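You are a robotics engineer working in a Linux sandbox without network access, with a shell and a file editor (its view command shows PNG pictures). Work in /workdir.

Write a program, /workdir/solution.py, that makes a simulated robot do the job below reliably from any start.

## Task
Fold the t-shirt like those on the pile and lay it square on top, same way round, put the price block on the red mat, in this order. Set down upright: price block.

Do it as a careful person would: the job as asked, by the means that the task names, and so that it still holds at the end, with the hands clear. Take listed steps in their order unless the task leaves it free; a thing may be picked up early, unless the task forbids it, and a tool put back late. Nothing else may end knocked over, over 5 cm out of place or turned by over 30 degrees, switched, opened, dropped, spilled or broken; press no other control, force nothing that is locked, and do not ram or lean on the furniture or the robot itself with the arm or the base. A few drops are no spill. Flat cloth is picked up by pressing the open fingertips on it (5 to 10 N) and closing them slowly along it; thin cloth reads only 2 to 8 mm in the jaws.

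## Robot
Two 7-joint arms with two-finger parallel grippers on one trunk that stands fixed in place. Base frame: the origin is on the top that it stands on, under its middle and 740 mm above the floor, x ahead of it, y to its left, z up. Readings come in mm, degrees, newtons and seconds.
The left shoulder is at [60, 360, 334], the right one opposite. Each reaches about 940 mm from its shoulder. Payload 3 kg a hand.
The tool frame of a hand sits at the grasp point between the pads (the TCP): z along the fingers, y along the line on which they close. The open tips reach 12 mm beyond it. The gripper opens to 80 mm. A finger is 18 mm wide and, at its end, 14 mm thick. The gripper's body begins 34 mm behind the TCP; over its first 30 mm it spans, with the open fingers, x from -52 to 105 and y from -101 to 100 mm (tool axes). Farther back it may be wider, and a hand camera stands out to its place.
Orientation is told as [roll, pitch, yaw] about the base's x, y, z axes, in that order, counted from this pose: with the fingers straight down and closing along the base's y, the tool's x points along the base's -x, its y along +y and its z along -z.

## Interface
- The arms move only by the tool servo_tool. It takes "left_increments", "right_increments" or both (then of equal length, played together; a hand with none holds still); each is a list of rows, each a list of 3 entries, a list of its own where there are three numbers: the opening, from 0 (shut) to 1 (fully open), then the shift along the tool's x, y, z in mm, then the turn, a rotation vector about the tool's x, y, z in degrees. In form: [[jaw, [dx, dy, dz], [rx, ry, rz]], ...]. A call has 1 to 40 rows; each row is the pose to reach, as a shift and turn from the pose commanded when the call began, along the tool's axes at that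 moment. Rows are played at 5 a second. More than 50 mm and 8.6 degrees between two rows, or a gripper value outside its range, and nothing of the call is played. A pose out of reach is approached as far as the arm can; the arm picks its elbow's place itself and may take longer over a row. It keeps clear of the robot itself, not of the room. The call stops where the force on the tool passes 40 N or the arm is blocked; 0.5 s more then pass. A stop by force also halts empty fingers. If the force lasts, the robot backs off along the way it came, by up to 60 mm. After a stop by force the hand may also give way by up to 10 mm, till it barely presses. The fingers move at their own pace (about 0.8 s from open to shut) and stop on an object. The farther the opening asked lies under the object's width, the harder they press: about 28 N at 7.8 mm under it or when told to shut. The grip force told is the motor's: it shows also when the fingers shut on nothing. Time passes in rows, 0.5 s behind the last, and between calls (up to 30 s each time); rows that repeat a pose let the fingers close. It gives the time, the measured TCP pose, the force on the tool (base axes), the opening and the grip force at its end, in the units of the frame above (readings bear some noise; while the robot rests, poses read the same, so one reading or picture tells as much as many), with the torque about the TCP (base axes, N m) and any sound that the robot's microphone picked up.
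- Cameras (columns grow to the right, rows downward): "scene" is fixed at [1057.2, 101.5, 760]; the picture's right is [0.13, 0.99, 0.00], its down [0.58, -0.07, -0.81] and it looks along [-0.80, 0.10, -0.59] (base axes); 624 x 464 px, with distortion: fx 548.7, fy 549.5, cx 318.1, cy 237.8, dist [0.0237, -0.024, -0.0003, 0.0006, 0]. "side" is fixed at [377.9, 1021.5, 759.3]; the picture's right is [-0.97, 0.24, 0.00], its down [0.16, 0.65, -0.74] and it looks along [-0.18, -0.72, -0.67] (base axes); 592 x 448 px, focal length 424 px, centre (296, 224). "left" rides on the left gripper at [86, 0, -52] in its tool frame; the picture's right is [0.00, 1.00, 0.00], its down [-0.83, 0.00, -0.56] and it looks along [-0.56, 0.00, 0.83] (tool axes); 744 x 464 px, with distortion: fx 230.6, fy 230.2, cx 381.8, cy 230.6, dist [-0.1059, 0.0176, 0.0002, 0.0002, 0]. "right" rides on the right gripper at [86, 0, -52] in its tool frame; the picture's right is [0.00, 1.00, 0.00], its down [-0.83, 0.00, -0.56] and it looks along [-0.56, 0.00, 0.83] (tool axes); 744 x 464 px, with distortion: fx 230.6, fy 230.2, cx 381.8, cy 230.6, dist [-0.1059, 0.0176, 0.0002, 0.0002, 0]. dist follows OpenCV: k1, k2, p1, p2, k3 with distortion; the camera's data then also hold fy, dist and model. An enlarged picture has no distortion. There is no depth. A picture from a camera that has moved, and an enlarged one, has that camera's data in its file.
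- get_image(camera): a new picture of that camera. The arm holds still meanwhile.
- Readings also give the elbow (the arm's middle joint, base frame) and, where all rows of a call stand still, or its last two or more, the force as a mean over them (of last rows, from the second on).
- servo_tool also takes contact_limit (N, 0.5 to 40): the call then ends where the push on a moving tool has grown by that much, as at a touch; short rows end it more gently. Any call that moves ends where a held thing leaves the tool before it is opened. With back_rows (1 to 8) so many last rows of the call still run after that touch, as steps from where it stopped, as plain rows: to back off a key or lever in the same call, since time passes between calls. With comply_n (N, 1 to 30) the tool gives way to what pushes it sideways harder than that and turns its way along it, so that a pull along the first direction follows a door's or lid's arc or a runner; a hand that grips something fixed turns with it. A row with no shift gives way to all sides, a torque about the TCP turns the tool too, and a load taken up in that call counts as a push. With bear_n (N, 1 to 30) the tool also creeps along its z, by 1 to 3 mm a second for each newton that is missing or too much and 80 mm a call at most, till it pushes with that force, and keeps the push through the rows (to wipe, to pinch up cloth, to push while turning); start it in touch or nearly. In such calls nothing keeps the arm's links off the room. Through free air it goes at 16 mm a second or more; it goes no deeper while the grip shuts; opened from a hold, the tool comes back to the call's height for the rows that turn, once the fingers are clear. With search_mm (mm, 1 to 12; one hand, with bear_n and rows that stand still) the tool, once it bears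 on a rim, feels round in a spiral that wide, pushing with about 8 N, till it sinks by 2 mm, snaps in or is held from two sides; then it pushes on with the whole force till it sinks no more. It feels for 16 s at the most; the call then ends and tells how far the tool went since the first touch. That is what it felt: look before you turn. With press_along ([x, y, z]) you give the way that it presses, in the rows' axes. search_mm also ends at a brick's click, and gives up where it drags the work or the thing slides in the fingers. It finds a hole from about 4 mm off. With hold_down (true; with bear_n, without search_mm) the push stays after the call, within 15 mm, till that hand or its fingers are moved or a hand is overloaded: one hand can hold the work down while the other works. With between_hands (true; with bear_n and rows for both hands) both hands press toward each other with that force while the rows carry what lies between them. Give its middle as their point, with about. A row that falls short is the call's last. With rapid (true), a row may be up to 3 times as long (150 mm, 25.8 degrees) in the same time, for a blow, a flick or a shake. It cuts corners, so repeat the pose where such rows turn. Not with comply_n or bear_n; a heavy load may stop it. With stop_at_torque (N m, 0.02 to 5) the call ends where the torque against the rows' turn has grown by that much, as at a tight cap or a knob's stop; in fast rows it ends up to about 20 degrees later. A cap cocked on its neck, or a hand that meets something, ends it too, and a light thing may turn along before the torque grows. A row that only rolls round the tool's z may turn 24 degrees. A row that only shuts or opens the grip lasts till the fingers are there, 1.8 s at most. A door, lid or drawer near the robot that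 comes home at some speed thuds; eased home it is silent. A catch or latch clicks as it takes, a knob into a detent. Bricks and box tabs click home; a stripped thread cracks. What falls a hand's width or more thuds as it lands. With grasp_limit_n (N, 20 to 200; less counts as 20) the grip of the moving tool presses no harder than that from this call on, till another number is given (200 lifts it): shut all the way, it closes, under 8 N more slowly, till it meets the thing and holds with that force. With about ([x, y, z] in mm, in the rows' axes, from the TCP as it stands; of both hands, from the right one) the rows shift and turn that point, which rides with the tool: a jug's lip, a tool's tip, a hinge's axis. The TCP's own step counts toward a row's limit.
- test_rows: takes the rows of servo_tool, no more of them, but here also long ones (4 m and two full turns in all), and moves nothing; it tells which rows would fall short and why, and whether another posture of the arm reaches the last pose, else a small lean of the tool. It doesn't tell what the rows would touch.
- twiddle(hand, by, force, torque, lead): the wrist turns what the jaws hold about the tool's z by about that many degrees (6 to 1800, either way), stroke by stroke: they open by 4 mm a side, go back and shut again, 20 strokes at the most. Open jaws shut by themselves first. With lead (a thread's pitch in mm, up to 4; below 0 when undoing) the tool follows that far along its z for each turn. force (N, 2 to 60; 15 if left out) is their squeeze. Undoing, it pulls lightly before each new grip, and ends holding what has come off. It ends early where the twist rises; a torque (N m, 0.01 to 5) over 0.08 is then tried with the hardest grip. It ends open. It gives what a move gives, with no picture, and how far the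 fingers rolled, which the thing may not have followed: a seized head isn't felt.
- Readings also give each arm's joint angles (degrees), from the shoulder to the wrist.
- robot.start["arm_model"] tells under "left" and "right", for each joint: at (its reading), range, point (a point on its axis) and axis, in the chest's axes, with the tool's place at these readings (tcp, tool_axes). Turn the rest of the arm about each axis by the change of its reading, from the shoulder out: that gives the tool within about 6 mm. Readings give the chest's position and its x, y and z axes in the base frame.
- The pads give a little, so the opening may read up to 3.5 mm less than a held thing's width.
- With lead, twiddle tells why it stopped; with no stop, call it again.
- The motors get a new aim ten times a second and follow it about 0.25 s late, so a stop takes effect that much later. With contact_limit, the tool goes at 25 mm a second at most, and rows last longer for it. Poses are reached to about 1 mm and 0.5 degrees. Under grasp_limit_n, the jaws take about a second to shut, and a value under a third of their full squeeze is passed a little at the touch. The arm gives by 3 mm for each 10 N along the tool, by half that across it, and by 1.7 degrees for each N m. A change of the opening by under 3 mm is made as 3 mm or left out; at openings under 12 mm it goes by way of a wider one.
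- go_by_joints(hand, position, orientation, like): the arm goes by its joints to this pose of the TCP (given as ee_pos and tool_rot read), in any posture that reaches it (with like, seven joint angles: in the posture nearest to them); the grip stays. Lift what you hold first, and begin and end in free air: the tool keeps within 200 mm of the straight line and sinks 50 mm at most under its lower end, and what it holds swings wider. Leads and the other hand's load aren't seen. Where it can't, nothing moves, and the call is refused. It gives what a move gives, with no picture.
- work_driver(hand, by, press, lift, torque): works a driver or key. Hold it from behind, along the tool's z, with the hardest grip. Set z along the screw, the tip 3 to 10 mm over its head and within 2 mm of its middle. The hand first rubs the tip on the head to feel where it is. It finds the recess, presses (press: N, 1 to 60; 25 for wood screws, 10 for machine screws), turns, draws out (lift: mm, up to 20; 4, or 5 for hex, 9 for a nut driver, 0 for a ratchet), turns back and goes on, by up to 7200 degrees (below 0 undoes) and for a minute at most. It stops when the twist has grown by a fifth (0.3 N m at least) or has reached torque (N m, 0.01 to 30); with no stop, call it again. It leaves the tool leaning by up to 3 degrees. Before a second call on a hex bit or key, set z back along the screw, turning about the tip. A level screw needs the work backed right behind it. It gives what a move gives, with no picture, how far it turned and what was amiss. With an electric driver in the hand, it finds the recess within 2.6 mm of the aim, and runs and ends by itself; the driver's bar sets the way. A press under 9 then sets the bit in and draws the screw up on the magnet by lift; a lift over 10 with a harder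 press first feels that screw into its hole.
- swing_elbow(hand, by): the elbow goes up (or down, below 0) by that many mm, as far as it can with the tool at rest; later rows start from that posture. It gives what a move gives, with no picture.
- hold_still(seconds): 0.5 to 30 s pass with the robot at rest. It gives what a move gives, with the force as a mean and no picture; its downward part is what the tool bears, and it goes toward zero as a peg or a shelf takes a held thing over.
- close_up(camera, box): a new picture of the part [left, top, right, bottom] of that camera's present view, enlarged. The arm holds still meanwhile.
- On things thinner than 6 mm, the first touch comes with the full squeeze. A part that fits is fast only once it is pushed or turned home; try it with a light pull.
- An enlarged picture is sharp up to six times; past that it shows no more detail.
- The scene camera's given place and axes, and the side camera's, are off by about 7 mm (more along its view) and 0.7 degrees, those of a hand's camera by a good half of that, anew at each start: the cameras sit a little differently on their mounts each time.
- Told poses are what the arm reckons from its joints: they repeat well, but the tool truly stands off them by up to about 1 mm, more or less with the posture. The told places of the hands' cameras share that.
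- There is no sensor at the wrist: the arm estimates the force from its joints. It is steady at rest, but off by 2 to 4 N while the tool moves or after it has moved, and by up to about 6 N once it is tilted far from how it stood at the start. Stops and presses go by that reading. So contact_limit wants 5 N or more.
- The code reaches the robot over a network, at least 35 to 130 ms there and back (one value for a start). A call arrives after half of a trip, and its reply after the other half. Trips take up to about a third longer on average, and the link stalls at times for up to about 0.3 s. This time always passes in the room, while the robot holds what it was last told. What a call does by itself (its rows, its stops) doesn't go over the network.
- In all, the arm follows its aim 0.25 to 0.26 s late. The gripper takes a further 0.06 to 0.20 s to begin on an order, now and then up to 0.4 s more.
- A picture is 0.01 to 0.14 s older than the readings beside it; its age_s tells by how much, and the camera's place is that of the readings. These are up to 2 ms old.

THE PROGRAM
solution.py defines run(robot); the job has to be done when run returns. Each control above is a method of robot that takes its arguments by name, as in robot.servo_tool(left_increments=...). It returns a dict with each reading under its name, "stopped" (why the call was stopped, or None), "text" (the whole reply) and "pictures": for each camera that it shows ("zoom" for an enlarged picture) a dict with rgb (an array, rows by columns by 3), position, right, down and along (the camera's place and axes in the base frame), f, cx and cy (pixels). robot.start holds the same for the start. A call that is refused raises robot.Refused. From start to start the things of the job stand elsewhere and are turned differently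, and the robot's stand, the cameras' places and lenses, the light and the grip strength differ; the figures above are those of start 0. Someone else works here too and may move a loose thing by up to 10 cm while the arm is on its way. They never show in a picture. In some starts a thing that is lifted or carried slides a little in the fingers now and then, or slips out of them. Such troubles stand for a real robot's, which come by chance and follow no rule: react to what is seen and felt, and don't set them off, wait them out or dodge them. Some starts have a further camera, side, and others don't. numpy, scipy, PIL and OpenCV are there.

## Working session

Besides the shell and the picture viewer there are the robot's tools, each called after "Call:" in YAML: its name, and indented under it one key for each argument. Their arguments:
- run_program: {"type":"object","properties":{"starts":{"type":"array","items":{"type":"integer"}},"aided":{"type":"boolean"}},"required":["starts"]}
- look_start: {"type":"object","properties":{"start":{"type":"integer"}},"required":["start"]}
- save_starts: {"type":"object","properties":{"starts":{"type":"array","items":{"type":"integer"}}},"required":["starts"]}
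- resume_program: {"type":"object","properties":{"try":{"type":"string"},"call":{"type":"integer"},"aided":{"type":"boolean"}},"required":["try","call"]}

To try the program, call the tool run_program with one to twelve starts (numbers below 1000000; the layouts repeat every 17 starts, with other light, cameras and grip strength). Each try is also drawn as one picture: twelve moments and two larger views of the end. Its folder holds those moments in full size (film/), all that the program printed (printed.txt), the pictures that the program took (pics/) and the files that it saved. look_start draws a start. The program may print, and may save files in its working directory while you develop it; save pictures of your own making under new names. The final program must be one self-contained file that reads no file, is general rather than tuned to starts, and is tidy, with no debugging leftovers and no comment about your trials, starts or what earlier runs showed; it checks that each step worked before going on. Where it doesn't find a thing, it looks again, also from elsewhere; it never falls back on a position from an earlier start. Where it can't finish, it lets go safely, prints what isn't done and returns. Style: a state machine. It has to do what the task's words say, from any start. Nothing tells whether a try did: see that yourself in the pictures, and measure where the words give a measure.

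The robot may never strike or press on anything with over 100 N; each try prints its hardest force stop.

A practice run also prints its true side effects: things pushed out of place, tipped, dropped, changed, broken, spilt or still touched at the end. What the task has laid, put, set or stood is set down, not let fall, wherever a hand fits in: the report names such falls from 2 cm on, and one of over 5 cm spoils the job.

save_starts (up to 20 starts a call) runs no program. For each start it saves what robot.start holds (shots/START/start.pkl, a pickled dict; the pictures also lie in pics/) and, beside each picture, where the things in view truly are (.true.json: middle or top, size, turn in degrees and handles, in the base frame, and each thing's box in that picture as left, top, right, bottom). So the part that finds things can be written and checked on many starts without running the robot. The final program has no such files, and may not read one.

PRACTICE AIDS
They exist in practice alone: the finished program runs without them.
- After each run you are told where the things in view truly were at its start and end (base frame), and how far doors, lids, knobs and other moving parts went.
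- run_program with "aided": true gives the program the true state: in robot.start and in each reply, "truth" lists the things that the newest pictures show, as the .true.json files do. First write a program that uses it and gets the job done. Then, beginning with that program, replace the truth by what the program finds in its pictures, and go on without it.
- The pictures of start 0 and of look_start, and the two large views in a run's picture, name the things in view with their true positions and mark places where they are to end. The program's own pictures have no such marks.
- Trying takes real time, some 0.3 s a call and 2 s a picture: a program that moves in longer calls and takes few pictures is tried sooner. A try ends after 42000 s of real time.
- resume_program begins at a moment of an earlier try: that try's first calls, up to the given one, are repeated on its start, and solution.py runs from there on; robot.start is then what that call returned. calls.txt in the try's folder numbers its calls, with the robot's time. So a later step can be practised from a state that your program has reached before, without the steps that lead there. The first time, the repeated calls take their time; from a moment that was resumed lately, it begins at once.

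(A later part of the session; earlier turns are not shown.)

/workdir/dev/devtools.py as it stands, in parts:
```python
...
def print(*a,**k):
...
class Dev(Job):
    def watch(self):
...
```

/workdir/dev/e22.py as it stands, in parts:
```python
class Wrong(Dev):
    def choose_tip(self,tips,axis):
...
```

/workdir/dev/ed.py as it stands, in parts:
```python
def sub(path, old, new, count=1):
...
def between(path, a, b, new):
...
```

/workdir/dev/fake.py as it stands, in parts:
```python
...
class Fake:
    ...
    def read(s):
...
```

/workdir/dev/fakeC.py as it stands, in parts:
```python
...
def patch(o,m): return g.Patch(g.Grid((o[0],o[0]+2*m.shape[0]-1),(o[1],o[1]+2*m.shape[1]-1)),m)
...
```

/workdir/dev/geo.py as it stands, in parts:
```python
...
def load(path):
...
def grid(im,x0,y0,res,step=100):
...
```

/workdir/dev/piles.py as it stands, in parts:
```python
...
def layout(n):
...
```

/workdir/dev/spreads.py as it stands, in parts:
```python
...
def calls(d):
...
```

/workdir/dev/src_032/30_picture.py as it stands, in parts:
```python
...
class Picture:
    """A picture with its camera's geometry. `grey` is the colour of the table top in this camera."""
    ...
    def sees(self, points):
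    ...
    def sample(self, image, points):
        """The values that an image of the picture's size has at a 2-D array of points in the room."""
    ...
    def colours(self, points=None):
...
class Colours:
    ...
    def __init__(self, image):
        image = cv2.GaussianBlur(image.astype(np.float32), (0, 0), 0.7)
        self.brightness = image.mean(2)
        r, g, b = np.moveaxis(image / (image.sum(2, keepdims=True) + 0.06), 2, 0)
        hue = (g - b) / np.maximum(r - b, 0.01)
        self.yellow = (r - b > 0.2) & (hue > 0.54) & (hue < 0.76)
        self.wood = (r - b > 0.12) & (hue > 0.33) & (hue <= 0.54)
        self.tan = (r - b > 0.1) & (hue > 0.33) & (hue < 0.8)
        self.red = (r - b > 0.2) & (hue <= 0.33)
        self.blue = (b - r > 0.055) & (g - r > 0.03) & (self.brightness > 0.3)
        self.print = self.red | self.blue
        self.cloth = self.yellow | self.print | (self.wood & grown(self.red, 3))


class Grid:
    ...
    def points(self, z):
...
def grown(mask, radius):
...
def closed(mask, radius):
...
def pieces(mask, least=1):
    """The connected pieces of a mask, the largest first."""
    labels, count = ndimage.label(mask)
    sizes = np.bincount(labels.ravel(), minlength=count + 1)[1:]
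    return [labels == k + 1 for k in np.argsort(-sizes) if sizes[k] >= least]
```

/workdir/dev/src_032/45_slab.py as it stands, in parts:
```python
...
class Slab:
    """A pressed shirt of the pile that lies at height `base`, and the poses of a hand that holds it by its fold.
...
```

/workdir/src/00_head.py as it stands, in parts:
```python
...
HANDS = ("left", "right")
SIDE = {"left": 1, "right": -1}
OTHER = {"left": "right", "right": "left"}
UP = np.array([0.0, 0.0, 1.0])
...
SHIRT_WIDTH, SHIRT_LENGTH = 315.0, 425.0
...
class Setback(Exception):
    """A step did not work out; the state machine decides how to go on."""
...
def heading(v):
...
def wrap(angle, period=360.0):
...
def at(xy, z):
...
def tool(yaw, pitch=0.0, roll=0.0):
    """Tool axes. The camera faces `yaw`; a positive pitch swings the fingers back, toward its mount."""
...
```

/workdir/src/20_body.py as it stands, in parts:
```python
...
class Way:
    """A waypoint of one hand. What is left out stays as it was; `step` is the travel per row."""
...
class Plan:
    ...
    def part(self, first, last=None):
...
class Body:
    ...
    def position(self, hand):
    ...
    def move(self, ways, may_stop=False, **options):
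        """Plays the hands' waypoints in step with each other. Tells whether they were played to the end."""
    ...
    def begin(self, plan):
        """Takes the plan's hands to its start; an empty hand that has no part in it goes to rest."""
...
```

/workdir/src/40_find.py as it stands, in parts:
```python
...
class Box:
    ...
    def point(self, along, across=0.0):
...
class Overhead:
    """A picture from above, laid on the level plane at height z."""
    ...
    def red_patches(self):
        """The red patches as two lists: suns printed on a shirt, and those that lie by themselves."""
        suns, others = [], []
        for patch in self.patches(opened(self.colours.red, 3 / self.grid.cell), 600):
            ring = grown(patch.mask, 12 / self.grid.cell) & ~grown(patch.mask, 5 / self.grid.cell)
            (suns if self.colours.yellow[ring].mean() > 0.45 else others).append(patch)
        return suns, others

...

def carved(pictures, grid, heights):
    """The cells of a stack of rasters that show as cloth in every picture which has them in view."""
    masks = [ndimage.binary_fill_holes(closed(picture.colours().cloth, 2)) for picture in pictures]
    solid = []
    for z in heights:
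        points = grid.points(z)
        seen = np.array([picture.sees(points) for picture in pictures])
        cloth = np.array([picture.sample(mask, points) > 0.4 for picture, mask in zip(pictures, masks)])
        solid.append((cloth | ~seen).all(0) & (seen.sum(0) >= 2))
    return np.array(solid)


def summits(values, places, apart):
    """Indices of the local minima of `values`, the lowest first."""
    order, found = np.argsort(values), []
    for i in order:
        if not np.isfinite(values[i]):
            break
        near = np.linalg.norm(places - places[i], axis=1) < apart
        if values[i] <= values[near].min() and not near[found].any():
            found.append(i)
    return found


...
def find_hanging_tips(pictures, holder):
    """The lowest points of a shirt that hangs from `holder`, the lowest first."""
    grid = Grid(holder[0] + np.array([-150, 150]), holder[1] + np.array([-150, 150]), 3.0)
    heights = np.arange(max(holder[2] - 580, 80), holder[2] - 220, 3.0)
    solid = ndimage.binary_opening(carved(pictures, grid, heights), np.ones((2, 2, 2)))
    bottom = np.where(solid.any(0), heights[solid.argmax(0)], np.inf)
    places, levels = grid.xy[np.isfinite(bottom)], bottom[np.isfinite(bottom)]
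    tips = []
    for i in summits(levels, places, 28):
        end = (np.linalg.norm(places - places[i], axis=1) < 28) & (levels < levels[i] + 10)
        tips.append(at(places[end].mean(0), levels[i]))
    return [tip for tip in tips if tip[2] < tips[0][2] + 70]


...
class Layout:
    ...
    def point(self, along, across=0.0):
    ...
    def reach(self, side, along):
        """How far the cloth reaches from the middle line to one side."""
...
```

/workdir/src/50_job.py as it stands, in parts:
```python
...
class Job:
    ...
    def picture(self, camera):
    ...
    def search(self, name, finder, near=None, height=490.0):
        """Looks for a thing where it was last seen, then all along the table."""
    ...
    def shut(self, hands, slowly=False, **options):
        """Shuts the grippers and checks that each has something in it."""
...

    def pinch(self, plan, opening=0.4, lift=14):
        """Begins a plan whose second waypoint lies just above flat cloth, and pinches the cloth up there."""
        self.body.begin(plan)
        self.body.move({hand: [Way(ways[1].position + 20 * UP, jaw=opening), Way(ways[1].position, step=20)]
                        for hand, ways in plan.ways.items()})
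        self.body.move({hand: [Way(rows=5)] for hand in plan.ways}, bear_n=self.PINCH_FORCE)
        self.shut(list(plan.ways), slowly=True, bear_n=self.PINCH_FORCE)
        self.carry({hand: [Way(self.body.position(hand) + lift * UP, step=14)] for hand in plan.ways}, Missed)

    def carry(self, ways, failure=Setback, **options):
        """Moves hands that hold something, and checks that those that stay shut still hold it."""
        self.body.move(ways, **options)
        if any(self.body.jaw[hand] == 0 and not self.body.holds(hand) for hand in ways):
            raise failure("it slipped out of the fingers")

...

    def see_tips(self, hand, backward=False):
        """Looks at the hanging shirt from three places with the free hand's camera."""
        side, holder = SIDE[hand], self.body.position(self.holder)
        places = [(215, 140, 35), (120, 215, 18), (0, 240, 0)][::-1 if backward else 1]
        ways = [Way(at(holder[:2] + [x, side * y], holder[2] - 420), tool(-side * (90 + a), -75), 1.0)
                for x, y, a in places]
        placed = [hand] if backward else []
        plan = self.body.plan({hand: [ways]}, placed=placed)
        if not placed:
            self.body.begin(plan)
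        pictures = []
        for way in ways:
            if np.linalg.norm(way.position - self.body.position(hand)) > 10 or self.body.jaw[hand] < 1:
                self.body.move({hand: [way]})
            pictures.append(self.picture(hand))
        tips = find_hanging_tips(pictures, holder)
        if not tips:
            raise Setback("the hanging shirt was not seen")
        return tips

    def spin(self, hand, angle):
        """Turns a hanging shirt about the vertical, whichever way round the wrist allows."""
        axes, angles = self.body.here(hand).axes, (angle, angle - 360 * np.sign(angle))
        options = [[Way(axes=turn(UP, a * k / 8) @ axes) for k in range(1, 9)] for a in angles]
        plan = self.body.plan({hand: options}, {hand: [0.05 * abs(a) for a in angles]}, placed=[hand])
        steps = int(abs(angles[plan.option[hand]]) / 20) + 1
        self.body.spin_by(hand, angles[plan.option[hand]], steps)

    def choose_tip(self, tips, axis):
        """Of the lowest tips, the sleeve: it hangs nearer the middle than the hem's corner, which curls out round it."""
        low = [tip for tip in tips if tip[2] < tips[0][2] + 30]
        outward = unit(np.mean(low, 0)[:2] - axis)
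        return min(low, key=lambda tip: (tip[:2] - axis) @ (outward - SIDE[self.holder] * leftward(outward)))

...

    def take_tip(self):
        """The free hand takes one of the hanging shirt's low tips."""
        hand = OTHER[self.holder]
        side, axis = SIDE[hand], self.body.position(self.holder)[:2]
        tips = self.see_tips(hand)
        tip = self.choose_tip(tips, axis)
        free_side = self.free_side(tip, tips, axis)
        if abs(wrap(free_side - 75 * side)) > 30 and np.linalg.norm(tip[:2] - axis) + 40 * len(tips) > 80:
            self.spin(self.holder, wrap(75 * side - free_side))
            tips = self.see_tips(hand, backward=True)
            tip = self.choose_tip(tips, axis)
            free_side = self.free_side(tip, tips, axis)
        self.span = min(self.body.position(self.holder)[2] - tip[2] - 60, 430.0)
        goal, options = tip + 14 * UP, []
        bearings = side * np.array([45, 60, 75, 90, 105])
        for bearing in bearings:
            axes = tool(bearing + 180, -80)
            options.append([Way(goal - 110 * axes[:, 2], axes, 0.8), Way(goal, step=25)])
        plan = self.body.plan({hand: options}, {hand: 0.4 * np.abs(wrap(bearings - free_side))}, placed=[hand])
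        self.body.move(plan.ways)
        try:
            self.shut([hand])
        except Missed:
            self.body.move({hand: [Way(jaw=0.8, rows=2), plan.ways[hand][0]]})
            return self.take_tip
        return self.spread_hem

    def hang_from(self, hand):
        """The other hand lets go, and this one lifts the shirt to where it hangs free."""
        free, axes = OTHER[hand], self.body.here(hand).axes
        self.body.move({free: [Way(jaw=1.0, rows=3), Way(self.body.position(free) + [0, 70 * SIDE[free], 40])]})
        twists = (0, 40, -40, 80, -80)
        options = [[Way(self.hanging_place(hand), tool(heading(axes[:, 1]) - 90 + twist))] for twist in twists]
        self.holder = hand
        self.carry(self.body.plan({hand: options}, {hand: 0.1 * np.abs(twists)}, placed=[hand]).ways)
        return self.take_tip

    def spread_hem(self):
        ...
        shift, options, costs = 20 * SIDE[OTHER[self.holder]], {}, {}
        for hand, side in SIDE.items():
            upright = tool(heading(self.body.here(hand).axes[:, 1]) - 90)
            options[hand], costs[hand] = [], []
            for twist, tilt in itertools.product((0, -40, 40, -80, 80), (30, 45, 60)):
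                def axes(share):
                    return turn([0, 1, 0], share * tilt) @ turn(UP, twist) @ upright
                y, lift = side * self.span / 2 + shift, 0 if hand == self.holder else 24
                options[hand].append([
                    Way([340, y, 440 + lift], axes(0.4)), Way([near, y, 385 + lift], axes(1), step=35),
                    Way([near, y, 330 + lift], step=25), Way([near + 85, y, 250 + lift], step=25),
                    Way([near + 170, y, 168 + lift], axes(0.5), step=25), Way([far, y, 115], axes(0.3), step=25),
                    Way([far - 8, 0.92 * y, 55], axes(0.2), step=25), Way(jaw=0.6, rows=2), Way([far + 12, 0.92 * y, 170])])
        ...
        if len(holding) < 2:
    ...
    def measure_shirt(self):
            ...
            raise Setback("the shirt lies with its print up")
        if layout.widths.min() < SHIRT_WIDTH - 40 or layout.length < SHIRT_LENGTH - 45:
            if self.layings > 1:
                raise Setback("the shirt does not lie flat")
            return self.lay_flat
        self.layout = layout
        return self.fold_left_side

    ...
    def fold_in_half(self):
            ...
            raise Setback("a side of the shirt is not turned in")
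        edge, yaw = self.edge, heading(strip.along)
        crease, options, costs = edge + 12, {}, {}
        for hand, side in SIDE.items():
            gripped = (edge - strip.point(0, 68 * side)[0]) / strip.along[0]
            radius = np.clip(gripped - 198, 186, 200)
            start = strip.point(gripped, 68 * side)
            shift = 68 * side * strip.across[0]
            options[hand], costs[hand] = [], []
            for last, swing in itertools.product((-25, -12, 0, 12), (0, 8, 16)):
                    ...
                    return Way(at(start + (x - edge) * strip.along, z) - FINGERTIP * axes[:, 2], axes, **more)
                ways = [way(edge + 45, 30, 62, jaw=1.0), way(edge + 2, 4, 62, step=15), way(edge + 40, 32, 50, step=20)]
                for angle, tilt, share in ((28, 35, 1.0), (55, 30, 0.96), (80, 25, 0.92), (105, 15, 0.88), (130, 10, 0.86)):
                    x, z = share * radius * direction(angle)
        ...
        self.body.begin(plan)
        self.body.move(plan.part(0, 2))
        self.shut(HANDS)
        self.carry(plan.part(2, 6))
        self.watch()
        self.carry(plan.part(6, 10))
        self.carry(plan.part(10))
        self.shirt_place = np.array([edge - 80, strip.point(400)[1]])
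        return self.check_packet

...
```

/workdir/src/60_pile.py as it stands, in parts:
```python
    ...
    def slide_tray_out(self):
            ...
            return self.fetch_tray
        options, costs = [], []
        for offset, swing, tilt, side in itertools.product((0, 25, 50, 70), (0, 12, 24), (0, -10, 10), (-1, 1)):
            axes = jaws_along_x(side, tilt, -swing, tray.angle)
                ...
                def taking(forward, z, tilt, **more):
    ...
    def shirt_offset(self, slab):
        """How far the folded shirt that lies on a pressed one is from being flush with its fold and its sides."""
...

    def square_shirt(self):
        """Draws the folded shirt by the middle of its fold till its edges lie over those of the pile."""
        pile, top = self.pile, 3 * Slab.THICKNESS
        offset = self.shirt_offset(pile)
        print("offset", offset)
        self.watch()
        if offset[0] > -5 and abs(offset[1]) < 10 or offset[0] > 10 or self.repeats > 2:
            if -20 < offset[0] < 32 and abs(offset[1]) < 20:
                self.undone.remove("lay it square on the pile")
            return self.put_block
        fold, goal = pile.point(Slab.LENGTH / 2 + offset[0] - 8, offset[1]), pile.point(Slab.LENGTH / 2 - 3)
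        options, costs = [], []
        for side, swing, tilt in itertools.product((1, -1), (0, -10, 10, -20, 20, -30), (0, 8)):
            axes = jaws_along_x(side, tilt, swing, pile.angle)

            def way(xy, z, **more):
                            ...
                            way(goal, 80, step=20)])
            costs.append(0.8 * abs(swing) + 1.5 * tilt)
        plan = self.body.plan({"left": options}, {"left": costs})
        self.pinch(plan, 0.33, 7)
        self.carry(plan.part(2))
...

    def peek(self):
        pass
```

View /tmp/s1.png

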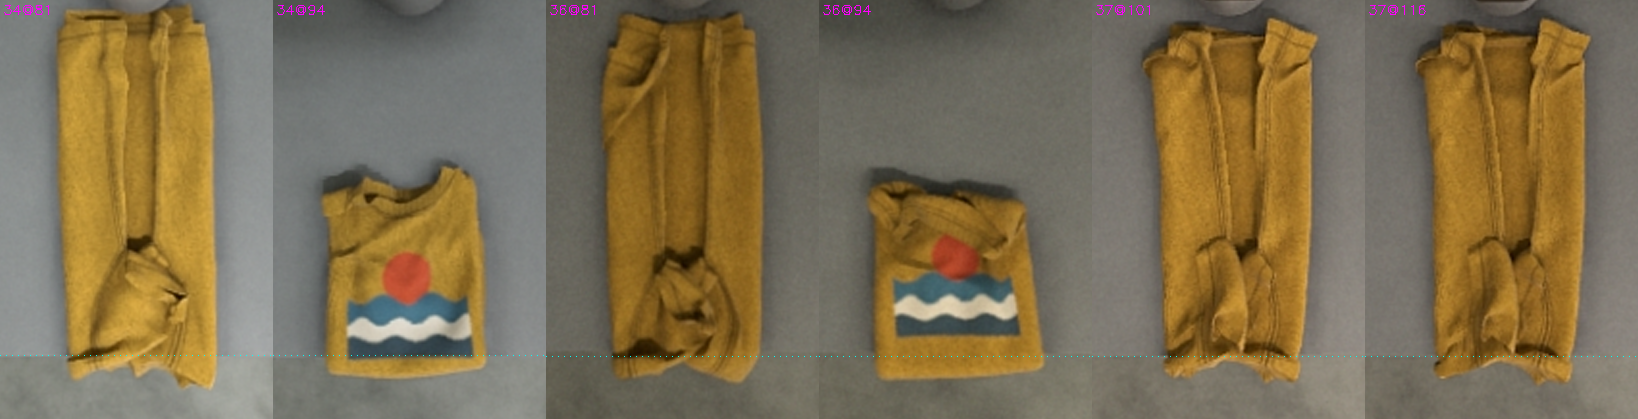

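```bash
cd /workdir && python3 - <<'EOF'
import glob,re,numpy as np
for d in sorted(glob.glob('runs/0[23]*')):
    try: t=open(d+'/dev.txt').read()
    except: continue
    m=re.search(r'felt ([\d.]+)',t)
    if not m: continue
    e=float(m.group(1))
    for m in re.finditer(r'truth ([^\n]*)\nstrip \[ *([\d.-]+) +([\d.-]+)\] ([\d.-]+) ([\d.]+)((?:(?!STATE fold_in_half).)*?)packet \[ *([\d.]+) +[\d.-]+\] ([\d.-]+) ([\d.]+) ([\d.]+)[^\n]*F ([\w.]+)',t,re.S):
        neck=re.findall(r'\[(-?\d+), (-?\d+), (-?\d+)\]',m.group(1))
        f=re.findall(r'flat \[ *([\d.]+)',t[:m.start()])
        print(d[5:],'edge',e,'flat on table',e-float(f[-1]) if f else None,'strip',round(e-float(m.group(2))),'seen len',m.group(5),'neck',(int(neck[4][0])-round(e),int(neck[4][2])) if len(neck)>4 else None,'| len',m.group(9),'F',m.group(11),'overhang',round(float(m.group(7))+float(m.group(9))/2-e))
EOF
```

```text
032_start0 edge 432.3 flat on table 357.3 strip 376 seen len 404.9 neck (20, -24) | len 201.0 F 105.0 overhang 26
032_start1 edge 432.0 flat on table 355.0 strip 368 seen len 404.4 neck (17, -19) | len 199.9 F 78.2 overhang 18
032_start11 edge 431.8 flat on table 360.8 strip 381 seen len 412.9 neck (19, -21) | len 221.6 F 92.2 overhang 31
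032_start12 edge 482.2 flat on table 368.2 strip 390 seen len 419.8 neck (12, -19) | len 226.4 F 97.9 overhang 29
032_start2 edge 432.0 flat on table 362.0 strip 376 seen len 403.9 neck (12, -10) | len 201.6 F 62.6 overhang 16
032_start4 edge 431.5 flat on table 368.5 strip 388 seen len 423.8 neck (16, -15) | len 220.6 F 100.7 overhang 27
032_start5 edge 482.1 flat on table 365.1 strip 383 seen len 417.9 neck (13, -19) | len 221.7 F 102.5 overhang 30
032_start6 edge 432.0 flat on table 358.0 strip 369 seen len 403.1 neck (15, -25) | len 200.5 F 75.7 overhang 13
032_start7 edge 481.8 flat on table 372.8 strip 388 seen len 415.7 neck (18, -14) | len 221.2 F 98.0 overhang 26
035_start34 edge 431.4 flat on table 359.4 strip 378 seen len 408.1 neck (23, -11) | len 222.6 F 106.3 overhang 19
035_start35 edge 431.3 flat on table 361.3 strip 374 seen len 408.5 neck (21, -16) | len 231.5 F 111.0 overhang 27
035_start36 edge 431.9 flat on table 353.9 strip 368 seen len 393.8 neck (18, -38) | len 219.5 F 128.9 overhang 24
035_start38 edge 431.5 flat on table 385.5 strip 392 seen len 430.8 neck (15, -14) | len 233.8 F 106.6 overhang 27
035_start41 edge 482.2 flat on table 363.2 strip 379 seen len 413.8 neck (23, -26) | len 234.8 F 104.0 overhang 25
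035_start47 edge 482.0 flat on table 364.0 strip 379 seen len 417.0 neck (22, -29) | len 233.6 F 109.5 overhang 28
035_start50 edge 481.6 flat on table 365.6 strip 379 seen len 410.4 neck (15, -18) | len 222.6 F 95.1 overhang 29
```

```bash
cd /workdir/dev && cat lib2.py | head -20; cat ed.py; cat fakeB.py | head -60; python3 - <<'EOF'
from lib2 import *
import glob,json
from geo import load
out=[]
for d in sorted(glob.glob('/workdir/runs/03[25]_*')):
    fs=[f for f in sorted(glob.glob(d+'/pics/*_left.png')) if '/000_' not in f][:6]
    grey=None; S=[];M=[]
    for f in fs:
        j=json.load(open(f[:-4]+'.json')); j['rgb']=cv2.imread(f)[:,:,::-1]
        try: p=Picture(j,grey)
        except Exception as e: print(e,j.keys()); break
        grey=p.grey
        if p.position[2]<400: continue
        v=Overhead(p,20,482); img=p.sample(p.rgb,v.grid.points(20))/p.grey
        for L,ps in zip((S,M),v.red_patches()):
            for q in ps:
                r,g,b=np.median(img[q.mask],axis=0); L.append((g-b)/(r-b))
    out.append('%s sun %s mat %s'%(d[-11:],np.round(np.median(S),2) if S else None,np.round(np.median(M),2) if M else None))
print('\n'.join(out))
EOF
```

```text
import glob
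src="".join(open(f).read() for f in sorted(glob.glob('/workdir/src/[0-8]*.py')))
exec(src)
def explain(*a): pass
def sub(path, old, new, count=1):
    s=open(path).read()
    assert s.count(old)>=1, (path, old[:60])
    open(path,'w').write(s.replace(old,new,count))
def between(path, a, b, new):
    s=open(path).read(); i=s.index(a); j=s.index(b,i) if b else len(s)
    open(path,'w').write(s[:i]+new+s[j:])
J='/workdir/src/50_job.py'; P='/workdir/src/60_pile.py'; F='/workdir/src/40_find.py'; B='/workdir/src/20_body.py'; A='/workdir/src/10_arm.py'; H='/workdir/src/00_head.py'; S='/workdir/src/45_slab.py'; C='/workdir/src/30_picture.py'
"""fakeB.py N: the pile states with made-up sightings, to check the kinematics"""
from fake import *
from piles import layout
G={}; exec(open('/workdir/solution.py').read(),G); G['print']=lambda *a:print('   ',*[x for x in a if isinstance(x,(str,int,dict))]) if a[0]=='PLAN' and (a[2]<18 or a[1]=='square_shirt') else 0; g=type('g',(),G)
n=int(sys.argv[1]); L=layout(n or 17); os.chdir('/tmp'); edge=L['red mat']['top'][0]+85
f=Fake(G,n); f.room.front_edge=edge; job=g.Job(f); job.edge=job.body.room.front_edge=edge
def rect(c,a,l,w):
    v=g.direction(a); u=g.leftward(v); return g.Box(np.array([np.array(c)+i*l/2*v+j*w/2*u for i,j in ((1,1),(1,-1),(-1,-1),(-1,1))]),a)
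job.pile=pile=g.Slab(L['pile']['centre'][:2],L['pile']['yaw']-90,42); W=dict(slab=pile,block=rect(L['price block']['centre'][:2],L['price block']['yaw'],56,28))
py=float(sys.argv[2]) if len(sys.argv)>2 else 10
G['find_slab']=lambda p,e,base,near=None: W['slab'] if base else g.Slab(near-[3,0],0,0)
G['find_block']=lambda *a:W['block']; G['find_mat']=lambda *a:rect(L['red mat']['top'][:2],90,100,70)
pk=rect((edge+27-109,py),4,218,172); pk.sun=np.array([10,2]); pk.sun_to_fold=99; pk.sides=np.array([-80,80]); job.packet=pk; job.mat=G['find_mat']()
def check_packet(): return job.load_tray
job.check_packet=check_packet
offs=iter([[-42,0],[-44,3],[8,0]]); job.shirt_offset=lambda s:np.array(next(offs))
gap=job.body.gap
def fakegap(h):
    fr=sys._getframe(1)
    return fr.f_locals['thickness']-8 if fr.f_code.co_name=='ferry' else fr.f_locals['width'] if fr.f_code.co_name=='move_block' else gap(h)
job.body.gap=fakegap
mb=job.move_block
def move_block(b,goal,l): print('    block ->',goal.round()); mb(b,goal,l); W['block']=rect(goal,90,56,28)
job.move_block=move_block
state=job.clear_front; k=0
print('LAYOUT',n)
try:
  while state:
    name=state.__name__; state=state()
    if name=='slide_tray_out': W['slab']=g.Slab(pile.point(42),pile.angle,42)
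except g.Setback as e: print('    SETBACK',state.__name__,e)
/032_start0 sun 0.21 mat 0.05
/032_start1 sun 0.2 mat 0.04
032_start10 sun 0.2 mat 0.05
032_start11 sun 0.21 mat 0.05
032_start12 sun 0.21 mat 0.05
032_start13 sun 0.21 mat 0.05
/032_start2 sun 0.2 mat 0.03
/032_start3 sun 0.2 mat 0.05
/032_start4 sun 0.21 mat 0.05
/032_start5 sun 0.2 mat 0.04
/032_start6 sun 0.2 mat 0.04
/032_start7 sun 0.21 mat 0.04
035_start34 sun 0.2 mat 0.04
035_start35 sun 0.2 mat 0.04
035_start36 sun 0.21 mat 0.05
035_start37 sun 0.2 mat 0.04
035_start38 sun 0.2 mat 0.05
035_start40 sun 0.2 mat 0.04
035_start41 sun 0.2 mat 0.04
035_start42 sun 0.21 mat 0.05
035_start44 sun 0.21 mat 0.05
035_start47 sun 0.2 mat 0.04
035_start48 sun 0.2 mat 0.05
035_start50 sun 0.2 mat 0.04
```

```bash
cd /workdir/dev && cp -r ../src src_035 && cat fake.py && sed -n 1,14p spreads.py && python3 - <<'EOF'
from ed import *
sub(C,"""        hue = (g - b) / np.maximum(r - b, 0.01)
""","""        hue = self.hue = (g - b) / np.maximum(r - b, 0.01)
""")
sub(F,"""            (suns if self.colours.yellow[ring].mean() > 0.45 else others).append(patch)""",
"""            printed = self.colours.yellow[ring].mean() > 0.45 and np.median(self.colours.hue[patch.mask]) > 0.125
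            (suns if printed else others).append(patch)""")
between(F,"def carved(","def summits","""def carved(pictures, grid, heights):
    \"\"\"The cells of a stack of rasters that show as the largest garment in every picture which has them in view.\"\"\"
    masks = [ndimage.binary_fill_holes(closed(picture.colours().cloth, 2)) for picture in pictures]
    masks = [mask & largest(grown(mask, 3)) for mask in masks]
    solid = []
    for z in heights:
        points = grid.points(z)
        seen = np.array([picture.sees(points) for picture in pictures])
        cloth = np.array([picture.sample(mask, points) > 0.4 for picture, mask in zip(pictures, masks)])
        solid.append((cloth | ~seen).all(0) & (seen.sum(0) >= 2))
    return largest(ndimage.binary_opening(solid, np.ones((2, 2, 2))))


""")
sub(F,"solid = ndimage.binary_opening(carved(pictures, grid, heights), np.ones((2, 2, 2)))","solid = carved(pictures, grid, heights)")
sub(C,"""    return [labels == k + 1 for k in np.argsort(-sizes) if sizes[k] >= least]
""","""    return [labels == k + 1 for k in np.argsort(-sizes) if sizes[k] >= least]


def largest(mask):
    labels, count = ndimage.label(mask)
    return labels == 1 + np.argmax(np.bincount(labels.ravel(), minlength=2)[1:])
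""")
EOF
cat > hangs.py <<'EOF'
"""hangs.py RUN..: tips found by old and new code"""
import sys,glob,json,cv2,numpy as np
from spreads import calls
def lib(d):
    G={}; exec("".join(open(f).read() for f in sorted(glob.glob(d+'/[0-4]*.py'))),G); return G
N,O=lib('/workdir/src'),lib('/workdir/dev/src_035')
def pic(G,f,grey=None):
    j=json.load(open(f[:-4]+'.json')); j['rgb']=cv2.imread(f)[:,:,::-1]; return G['Picture'](j,grey)
def sets(d):
    cs=calls(d)
    for cam,oth in (('left','right'),('right','left')):
        idx=[n for n,c in enumerate(cs) if c[0]=='get_image' and c[1]['camera']==cam]
        fs=[f for f in sorted(glob.glob(d+'/pics/*_%s.png'%cam)) if '/000_' not in f]
        if not fs: continue
        grey=pic(N,fs[0]).grey; cur=[]
        for n,f in zip(idx,fs):
            r=cs[n][2]
            if abs(json.load(open(f[:-4]+'.json'))['along'][2]-0.76)<0.1:
                cur.append(f)
                if len(cur)==3:
                    last=[c[2] for c in cs[:n] if oth+'_ee_pos' in c[2]][-1]
                    t=[t for t in r.get('truth',[]) if t['name']=='yellow t-shirt']
                    yield n,cur,grey,np.array(last[oth+'_ee_pos']),t and np.array(t[0]['own_corners']); cur=[]
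if __name__=='__main__':
  same=0
  for run in sys.argv[1:]:
    for d in sorted(glob.glob('/workdir/runs/%s*'%run)):
        for n,fs,grey,holder,c in sets(d):
            a,b=[np.round(G['find_hanging_tips']([pic(G,f,grey) for f in fs],holder)).astype(int).tolist() for G in (O,N)]
            if a==b: same+=1
            else: print(d[-7:],n,a,'->',b,'true',c[np.argmin(c[:,2])].round() if len(c) else '')
  print('same',same)
EOF
python3 hangs.py 035 032
```

```text
"""Kinematic stand-in for the robot, to catch crashes and clearance trouble offline."""
import pickle, json, sys, os, numpy as np
class Refused(Exception): pass
class Fake:
    Refused=Refused
    def __init__(s,G,n,truth=None):
        s.G=G; s.start=pickle.load(open(f'/workdir/shots/{n}/start.pkl','rb'))
        s.start['truth']=json.load(open(f'/workdir/shots/{n}/pics/000_scene.true.json'))['things']
        s.arms={h:G['Arm'](s.start['arm_model'][h],np.array(s.start['chest position']),s.start['chest axes']) for h in G['HANDS']}
        s.room=G['Room'](s.arms); s.q={h:np.array(s.start[h+'_joint angles']) for h in s.arms}; s.jaw={h:1.0 for h in s.arms}; s.t=0; s.hook=truth
    def read(s):
        r=dict(s.start); r['clock']=s.t; r['stopped']=None
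        for h,a in s.arms.items():
            p,R=a.pose(s.q[h][None]); r[h+'_ee_pos']=p[0].tolist(); r[h+'_tool_rot']=s.G['tool_angles'](R[0]).tolist(); r[h+'_joint angles']=s.q[h].tolist(); r[h+'_finger_gap']=max(4,80*s.jaw[h]); r[h+'_grip_force']=20
        if s.hook: s.hook(s,r)
        return r
    def check(s,qs):
        n=max(len(v) for v in qs.values()); full={h:qs.get(h,np.tile(s.q[h],(n,1))) for h in s.arms}
        c={h:s.room.clearance(h,qs[h]).min() for h in qs}; c['between']=s.room.between(full).min()
        if min(c.values())<10: print('     !! clearance',{k:round(v) for k,v in c.items()})
        for h in qs: s.q[h]=qs[h][-1]
    def servo_tool(s,**kw):
        Rot=s.G['Rotation']; qs={}
        for h,a in s.arms.items():
            rows=kw.get(h+'_increments')
            if not rows: continue
            p,R=a.pose(s.q[h][None]); P=np.array([p[0]+R[0]@r[1] for r in rows]); A=np.array([R[0]@Rot.from_rotvec(r[2],degrees=True).as_matrix() for r in rows])
            q,m=a.follow(s.q[h][None],P[None],A[None]); qs[h]=q[0]; s.jaw[h]=rows[-1][0]; n=len(rows)
            if m[0]>4: print('     !! miss',h,m[0])
        s.check(qs); s.t+=0.2*n+0.5; return s.read()
    def go_by_joints(s,hand,position,orientation,like):
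        s.check({hand:np.linspace(s.q[hand],like,20)}); s.t+=3; return s.read()
    def get_image(s,camera): r=s.read(); r["pictures"]=s.start["pictures"]; return r
    def close_up(s,camera,box): r=s.read(); r['pictures']={'zoom':s.start['pictures'][camera]}; return r
    def hold_still(s,seconds): s.t+=seconds; return s.read()
if __name__=='__main__':
    G={}; exec(open('/workdir/solution.py').read(),G); os.chdir('/tmp')
    def hook(s,r):
        held=[h for h in s.arms if s.jaw[h]==0 and r[h+'_ee_pos'][2]>300]
        if held:
            p=np.array(r[held[0]+'_ee_pos']); sd=G['SIDE'][held[0]]
            t=dict(r['truth'][0]); t['own_corners']=[(p+[0,-70*sd,-d]).tolist() for d in (290,430,420,0)]; r['truth']=[t]
    f=Fake(G,int(sys.argv[1]),hook)
    if len(sys.argv)>2: f.start["truth"][0].update(eval(sys.argv[2]))
    G["run"](f)
"""spreads.py RUN...: scene pictures taken while both hands hold the shirt out, rectified onto the plane x=340"""
import sys,glob,os
from geo import *
def calls(d):
    out=[]; state={}
    with open(d+'/log.pkl','rb') as f:
        while True:
            try: c=pickle.load(f); state={**state,**c[2]}; out.append((c[0],c[1],state))
            except EOFError: return out
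def cases(runs):
    for run in runs:
        for d in sorted(glob.glob('/workdir/runs/'+run+'_*')):
            if not os.path.exists(d+'/log.pkl'): continue
            scenes=[f for f in sorted(glob.glob(d+'/pics/*_scene.png')) if not f.endswith('000_scene.png')]
same 0
```

```bash
cd /workdir/dev && python3 -c "
import json;print(json.load(open('/workdir/runs/035_start42/pics/113_left.json'))['along'],json.load(open('/workdir/runs/035_start42/pics/113_left.json'))['position'])"; sed -i "s/\['along'\]\[2\]-0.76)<0.1/['along'][2]-0.33)<0.1/" hangs.py; python3 hangs.py 035 032 | cut -c1-200
```

```text
[-0.5408, -0.7731, 0.3315] [605.3, 60.1, 195.8]
start36 127 [[315, 223, 109], [327, 282, 127]] -> [[358, 56, 193], [330, 72, 196], [351, 112, 217], [310, 149, 220], [269, 180, 223]] true [366.  49. 190.]
start36 133 [[313, 224, 109]] -> [[371, 244, 190], [383, 216, 193], [406, 169, 196], [404, 189, 196], [419, 69, 217], [398, 80, 220], [362, 150, 226], [351, 176, 229]] true [391. 221. 188.]
start36 143 [[387, 195, 193], [413, 82, 217], [375, 110, 223], [357, 148, 229]] -> [[386, 198, 193], [399, 178, 193], [416, 80, 217], [370, 115, 223], [357, 146, 229]] true [375. 224. 187.]
start36 149 [[313, 224, 110]] -> [[322, 71, 188], [291, 116, 194], [333, 147, 218], [246, 241, 224]] true [332.  56. 185.]
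start36 159 [[328, 69, 188], [346, 114, 215], [320, 151, 218], [267, 198, 221], [380, 54, 230]] -> [[332, 66, 188], [346, 114, 215], [324, 150, 218], [280, 185, 221], [265, 201, 221]] true [334.  54. 
start37 186 [[359, 249, 109]] -> [[390, 28, 223], [301, 71, 226], [366, 37, 226], [407, 66, 229]] true [289.  75. 219.]
start37 192 [[362, 250, 109]] -> [[356, 120, 223], [357, 150, 223], [328, 140, 226], [340, 170, 226], [362, 210, 229], [325, 197, 229], [292, 173, 229], [301, 242, 232], [271, 195, 232], [331, 239, 23
start37 202 [[360, 254, 110]] -> [[370, 114, 220], [371, 143, 224], [355, 130, 224], [319, 148, 226], [375, 174, 226], [346, 163, 226], [376, 208, 230], [313, 181, 230], [355, 202, 230], [322, 208, 23
start37 208 [[360, 260, 109]] -> [[365, 48, 226], [394, 43, 226], [400, 67, 226], [411, 94, 226], [422, 140, 229], [368, 98, 235], [364, 128, 238], [362, 158, 238], [358, 188, 241], [352, 224, 244], [
start37 218 [[356, 252, 109]] -> [[357, 56, 226], [395, 42, 226], [397, 62, 226], [413, 92, 226], [419, 123, 229], [425, 147, 229], [367, 100, 235], [367, 151, 238], [358, 191, 241], [351, 242, 244], 
start37 224 [[357, 260, 109]] -> [[341, 94, 220], [327, 116, 223], [342, 132, 223], [313, 164, 226], [338, 185, 226], [287, 132, 226], [344, 212, 229], [316, 203, 229], [262, 160, 229], [313, 236, 232
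start37 240 [[356, 252, 110]] -> [[405, 54, 224], [420, 112, 226], [423, 83, 226], [406, 174, 230], [416, 150, 230], [382, 117, 236]] true [387.  49. 218.]
start10 172 [[367, 84, 191], [357, 99, 191]] -> [[369, 89, 191]] true [391.  62. 190.]
start13 52 [[308, 169, 212], [295, 73, 236], [372, 55, 246]] -> [[305, 173, 212], [297, 72, 236], [372, 55, 246]] true [297. 176. 207.]
_start2 111 [[401, -50, 436], [350, -111, 463]] -> [[401, -50, 436]] true [ 330. -130.  501.]
_start2 171 [[399, -52, 439], [350, -114, 463]] -> [[399, -52, 439]] true [ 331. -130.  500.]
_start3 112 [[363, 248, 111]] -> [[320, 103, 222], [320, 67, 222]] true [343.  44. 229.]
_start3 118 [[365, 245, 111]] -> [[357, 209, 222], [366, 182, 222], [327, 266, 231]] true [330. 239. 229.]
_start3 128 [[364, 245, 111]] -> [[370, 173, 222], [358, 198, 222], [322, 252, 231]] true [327. 238. 229.]
_start3 134 [[365, 249, 110]] -> [[379, 80, 218], [345, 104, 222], [428, 45, 224]] true [428.  70. 229.]
_start3 144 [[363, 246, 110]] -> [[376, 80, 218], [335, 100, 221], [412, 40, 221], [432, 71, 224]] true [426.  75. 226.]
_start3 150 [[364, 244, 111]] -> [[314, 160, 219], [320, 132, 219], [293, 182, 219], [348, 109, 219], [343, 136, 219], [238, 233, 231], [228, 258, 231], [243, 202, 234]] true [255. 176. 224.]
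_start3 160 [[363, 245, 111]] -> [[341, 136, 219], [311, 172, 219], [347, 108, 219], [296, 196, 219], [257, 162, 225], [218, 275, 234], [233, 245, 234]] true [254. 173. 224.]
_start3 166 [[365, 246, 111]] -> [[400, 85, 216], [420, 105, 216], [374, 94, 219], [414, 131, 219], [379, 154, 222], [450, 144, 225], [399, 238, 231], [411, 209, 231]] true [450. 150. 225.]
_start3 176 [[365, 251, 110]] -> [[403, 90, 215], [418, 112, 215], [415, 64, 215], [382, 114, 218], [374, 156, 221], [446, 146, 224], [414, 211, 227], [385, 251, 230], [423, 180, 230], [307, 203, 251]
_start3 182 [[365, 248, 110]] -> [[301, 124, 216], [325, 88, 216], [323, 61, 216], [263, 142, 216], [248, 178, 218], [283, 181, 218], [307, 163, 218], [241, 229, 222], [262, 85, 222]] true [258.  93. 
_start3 192 [[364, 246, 111]] -> [[281, 124, 213], [319, 96, 216], [315, 126, 216], [332, 54, 216], [247, 201, 219], [314, 168, 219], [271, 78, 222]] true [262.  87. 222.]
_start3 198 [[366, 247, 111]] -> [[397, 118, 216], [419, 134, 216], [420, 172, 216], [397, 148, 216], [412, 94, 216], [399, 226, 222]] true [413. 215. 223.]
_start4 52 [[325, 73, 231]] -> [[326, 73, 231]] true [338.  85. 235.]
_start6 130 [[350, 65, 203], [321, 119, 218]] -> [[350, 65, 203], [319, 126, 218]] true [342.  55. 201.]
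_start7 130 [[366, 148, 226], [357, 168, 226], [351, 53, 262]] -> [[360, 160, 226], [371, 136, 226], [356, 50, 262]] true [362. 168. 222.]
_start7 136 [[347, 105, 223]] -> [[341, 109, 223]] true [355. 111. 221.]
_start7 189 [[294, 115, 202], [295, 55, 236], [357, 38, 238]] -> [[294, 115, 202], [296, 54, 236], [357, 38, 238]] true [292. 117. 203.]
same 118
```

```bash
cd /workdir/dev && diff -rq ../src src_035; python3 - <<'EOF'
from ed import *
# ---- pinch: the last millimetres slowly
between(J,"    def pinch(self, plan","    def carry(",'''    def pinch(self, plan, opening=0.4, lift=14):
        """Begins a plan whose second waypoint lies just above flat cloth, and pinches the cloth up there."""
        body = self.body
        body.begin(plan)
        body.move({hand: [Way(ways[1].position + 20 * UP, jaw=opening), Way(ways[1].position, step=20)]
                   for hand, ways in plan.ways.items()})
        body.move({hand: [Way(ways[1].position + 7.5 * body.axes(hand)[:, 2], step=1.5)] for hand, ways in plan.ways.items()},
                  may_stop=True, contact_limit=10)
        body.move({hand: [Way(rows=5)] for hand in plan.ways}, may_stop=True, bear_n=self.PINCH_FORCE)
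        self.shut(list(plan.ways), slowly=True, bear_n=self.PINCH_FORCE)
        self.carry({hand: [Way(body.position(hand) + lift * UP, step=14)] for hand in plan.ways}, Missed)

''')
# ---- tips
between(J,"    def see_tips(","    def spin(",'''    def see_tips(self, hand, level, again=False):
        """Looks up at the hanging shirt from three places at height `level` with the free hand's camera."""
        side, holder = SIDE[hand], self.body.position(self.holder)
        ways = [Way(at(holder[:2] + [x, side * y], level), tool(-side * (90 + a), -75), 1.0)
                for x, y, a in ((215, 140, 35), (120, 215, 18), (0, 240, 0))]
        if again and self.body.position(hand)[0] < ways[1].position[0]:
            ways.reverse()
        plan = self.body.plan({hand: [ways]}, placed=[hand] if again else [])
        if not again:
            self.body.begin(plan)
        pictures = []
        for way in ways:
            if np.linalg.norm(way.position - self.body.position(hand)) > 10 or self.body.jaw[hand] < 1:
                self.body.move({hand: [way]})
            pictures.append(self.picture(hand))
        tips = find_hanging_tips(pictures, holder)
        if not tips:
            raise Setback("the hanging shirt was not seen")
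        return tips

''')
sub(J,'''        low = [tip for tip in tips if tip[2] < tips[0][2] + 30]
''','''        low = tips[:1] if self.swaps or self.repeats else [tip for tip in tips if tip[2] < tips[0][2] + 30]
''')
between(J,"    def take_tip(","    def hang_from(",'''    def take_tip(self):
        """The free hand takes one of the hanging shirt's low tips; after a miss, from below and by more cloth."""
        if self.repeats > 3:
            raise Setback("no tip of the hanging shirt could be taken")
        hand, holder = OTHER[self.holder], self.body.position(self.holder)
        side, axis, level = SIDE[hand], holder[:2], holder[2] - 420
        tips = self.see_tips(hand, level)
        if tips[0][2] < level - 10:
            level = max(tips[0][2] - 50, 160.0)
            tips = self.see_tips(hand, level, again=True)
        tip = self.choose_tip(tips, axis)
        free_side = self.free_side(tip, tips, axis)
        if abs(wrap(free_side - 75 * side)) > 30 and np.linalg.norm(tip[:2] - axis) + 40 * len(tips) > 80:
            self.spin(self.holder, wrap(75 * side - free_side))
            tips = self.see_tips(hand, level, again=True)
            tip = self.choose_tip(tips, axis)
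            free_side = self.free_side(tip, tips, axis)
        self.span = min(holder[2] - tip[2] - 60, 430.0)
        bearings, options = side * np.array([45, 60, 75, 90, 105]), []
        for bearing in bearings:
            axes = tool(bearing + 180, -80)
            goal = tip + 14 * UP + self.repeats * (7 * UP + 7 * axes[:, 2])
            below = goal - 45 * (self.repeats % 2) * UP
            options.append([Way(below - 110 * axes[:, 2], axes, 1.0 if self.repeats else 0.8), Way(below, step=25), Way(goal, step=20)])
        plan = self.body.plan({hand: options}, {hand: 0.4 * np.abs(wrap(bearings - free_side))}, placed=[hand])
        self.body.move(plan.ways)
        try:
            self.shut([hand])
        except Missed:
            self.body.move({hand: [Way(jaw=0.8, rows=2), plan.ways[hand][0]]})
            return self.take_tip
        return self.spread_hem

''')
# ---- flat check
sub(J,'''        if layout.widths.min() < SHIRT_WIDTH - 40 or layout.length < SHIRT_LENGTH - 45:
            if self.layings > 1:
                raise Setback("the shirt does not lie flat")
            return self.lay_flat
''','''        sleeves = [max(layout.reach(side, along) for along in range(270, 380, 10)) for side in (1, -1)]
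        print("sleeves", *sleeves)
        on_table = self.edge - layout.hem[0]
        if layout.widths.min() < SHIRT_WIDTH - 40 or not 330 < on_table < layout.length - 8 or min(sleeves) < 176:
            if self.layings > 1 or min(sleeves) < 176:
                raise Setback("the shirt does not lie flat")
            return self.lay_flat
''')
# ---- half fold
sub(J,'''            gripped = (edge - strip.point(0, 68 * side)[0]) / strip.along[0]
            radius = np.clip(gripped - 198, 186, 200)
            start = strip.point(gripped, 68 * side)
            shift = 68 * side * strip.across[0]
''','''            out = side * np.clip(strip.reach(side, edge - 5 - strip.hem[0]) - 4 - 10 * self.repeats, 48, 68)
            gripped = (edge - strip.point(0, out)[0]) / strip.along[0]
            radius = np.clip(gripped - 198, 186, 200)
            start = strip.point(gripped, out)
            shift = out * strip.across[0]
''')
sub(J,'''        edge, yaw = self.edge, heading(strip.along)
''','''        edge, yaw = self.edge, heading(strip.along)
        self.peek(strip)
''')
sub(J,'''                ways = [way(edge + 45, 30, 62, jaw=1.0), way(edge + 2, 4, 62, step=15), way(edge + 40, 32, 50, step=20)]
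''','''                ways = [way(edge + 45, 30, 62), way(edge + 2, 4, 62, step=15), way(edge + 40, 32, 50, step=20)]
                ways.insert(0, Way(ways[0].position + [10, 50 * side, 60], ways[0].axes, 1.0))
''')
sub(J,'''        self.body.move(plan.part(0, 2))
        self.shut(HANDS)
        self.carry(plan.part(2, 6))
        self.watch()
        self.carry(plan.part(6, 10))
        self.carry(plan.part(10))
''','''        self.body.move(plan.part(0, 3))
        self.shut(HANDS)
        self.carry(plan.part(3, 7))
        self.watch()
        self.carry(plan.part(7, 11))
        self.carry(plan.part(11))
''')
sub(P,'''                options[hand].append([
                    taking(43, 34, 62, jaw=1.0), taking(0, 8, 62, step=15),''','''                ready = taking(43, 34, 62)
                options[hand].append([
                    Way(ready.position + [10, 50 * side, 60], ready.axes, 1.0),
                    ready, taking(0, 8, 62, step=15),''')
sub(P,'''        self.body.move(plan.part(0, 2))
        self.shut(HANDS)
        self.carry(plan.part(2, 6))
        self.carry(plan.part(6, 11))
        self.carry(plan.part(11))
''','''        self.body.move(plan.part(0, 3))
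        self.shut(HANDS)
        self.carry(plan.part(3, 7))
        self.carry(plan.part(7, 12))
        self.carry(plan.part(12))
''')
sub(P,"    def peek(self):","    def peek(self, strip):")
# ---- squaring
between(P,"    def square_shirt(","        options, costs = [], []\n        for side, swing, tilt",'''    def square_shirt(self):
        """Draws the folded shirt by the middle of its fold till its edges lie over those of the pile."""
        pile, top = self.pile, 3 * Slab.THICKNESS
        offset = self.shirt_offset(pile)
        print("offset", offset)
        self.watch()
        if offset[0] > -5 and abs(offset[1]) < 10 or offset[0] > 10 or self.repeats > 4:
            if -20 < offset[0] < 32 and abs(offset[1]) < 20:
                self.undone.remove("lay it square on the pile")
            return self.put_block
        rolled = 0.4 * np.clip(-offset[0] - 45, 0, 30)
        opening, forward = ((26, 0), (40, 4), (52, 8), (40, -8), (64, 0))[self.repeats if offset[0] < -25 else 0]
        fold = pile.point(Slab.LENGTH / 2 + offset[0] - 8 + rolled + forward, offset[1])
        goal = pile.point(Slab.LENGTH / 2 - 3 + forward)
''')
sub(P,"costs.append(0.8 * abs(swing) + 1.5 * tilt)","costs.append(1.6 * abs(swing) + 1.5 * tilt)")
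sub(P,"self.pinch(plan, 0.33, 7)","self.pinch(plan, opening / 80, 7)")
EOF
cat piles.py | head -20; for n in 0 1 2 3 4 5 6 7 8 9 10 11 12 13 14 15 16; do python3 -c "
from piles import layout
L=layout($n or 17); print($n,[round(x) for x in L['pile']['centre'][:2]],L['pile']['yaw']-90,'mat',[round(x) for x in L['red mat']['top'][:2]],'block',[round(x) for x in L['price block']['centre'][:2]])"; done
```

```text
Files ../src/30_picture.py and src_035/30_picture.py differ
Files ../src/40_find.py and src_035/40_find.py differ
import json,glob
def layout(n):
    out={}
    for f in glob.glob(f'/workdir/shots/{n}/pics/*.true.json'):
        for t in json.load(open(f))['things']:
            if t['name'].startswith('folded'):
                if t['centre'][2]>45: out['pile']=t
            else: out[t['name']]=t
    return out
if __name__=='__main__':
    for n in list(range(17))+[17,34]:
        L=layout(n); p=L.get('pile'); print(n,p and (p['centre'][:2],p['yaw']),L['red mat']['top'][:2],L['price block']['centre'][:2],L['price block']['yaw'])
0 [92, 570] 12.0 mat [347, 515] block [302, 683]
1 [192, 558] 6.0 mat [347, 565] block [311, 762]
2 [64, 597] 1.0 mat [347, 565] block [277, 688]
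3 [167, 654] 19.0 mat [347, 565] block [372, 685]
4 [109, 561] -19.0 mat [347, 515] block [309, 718]
5 [177, 574] 18.0 mat [397, 565] block [399, 756]
6 [130, 586] -7.0 mat [347, 565] block [398, 606]
7 [136, 565] -22.0 mat [397, 515] block [326, 578]
8 [212, 546] -3.0 mat [397, 465] block [396, 600]
9 [219, 36] -19.0 mat [397, 115] block [372, 234]
10 [105, 610] 13.0 mat [397, 565] block [381, 722]
11 [168, 563] 0.0 mat [347, 565] block [329, 719]
12 [145, 580] -21.0 mat [397, 515] block [372, 766]
13 [214, 557] -28.0 mat [397, 515] block [425, 641]
14 [149, 591] -15.0 mat [347, 565] block [355, 674]
15 [146, 572] -29.0 mat [347, 565] block [384, 644]
16 [178, 539] -12.0 mat [397, 465] block [334, 724]
```

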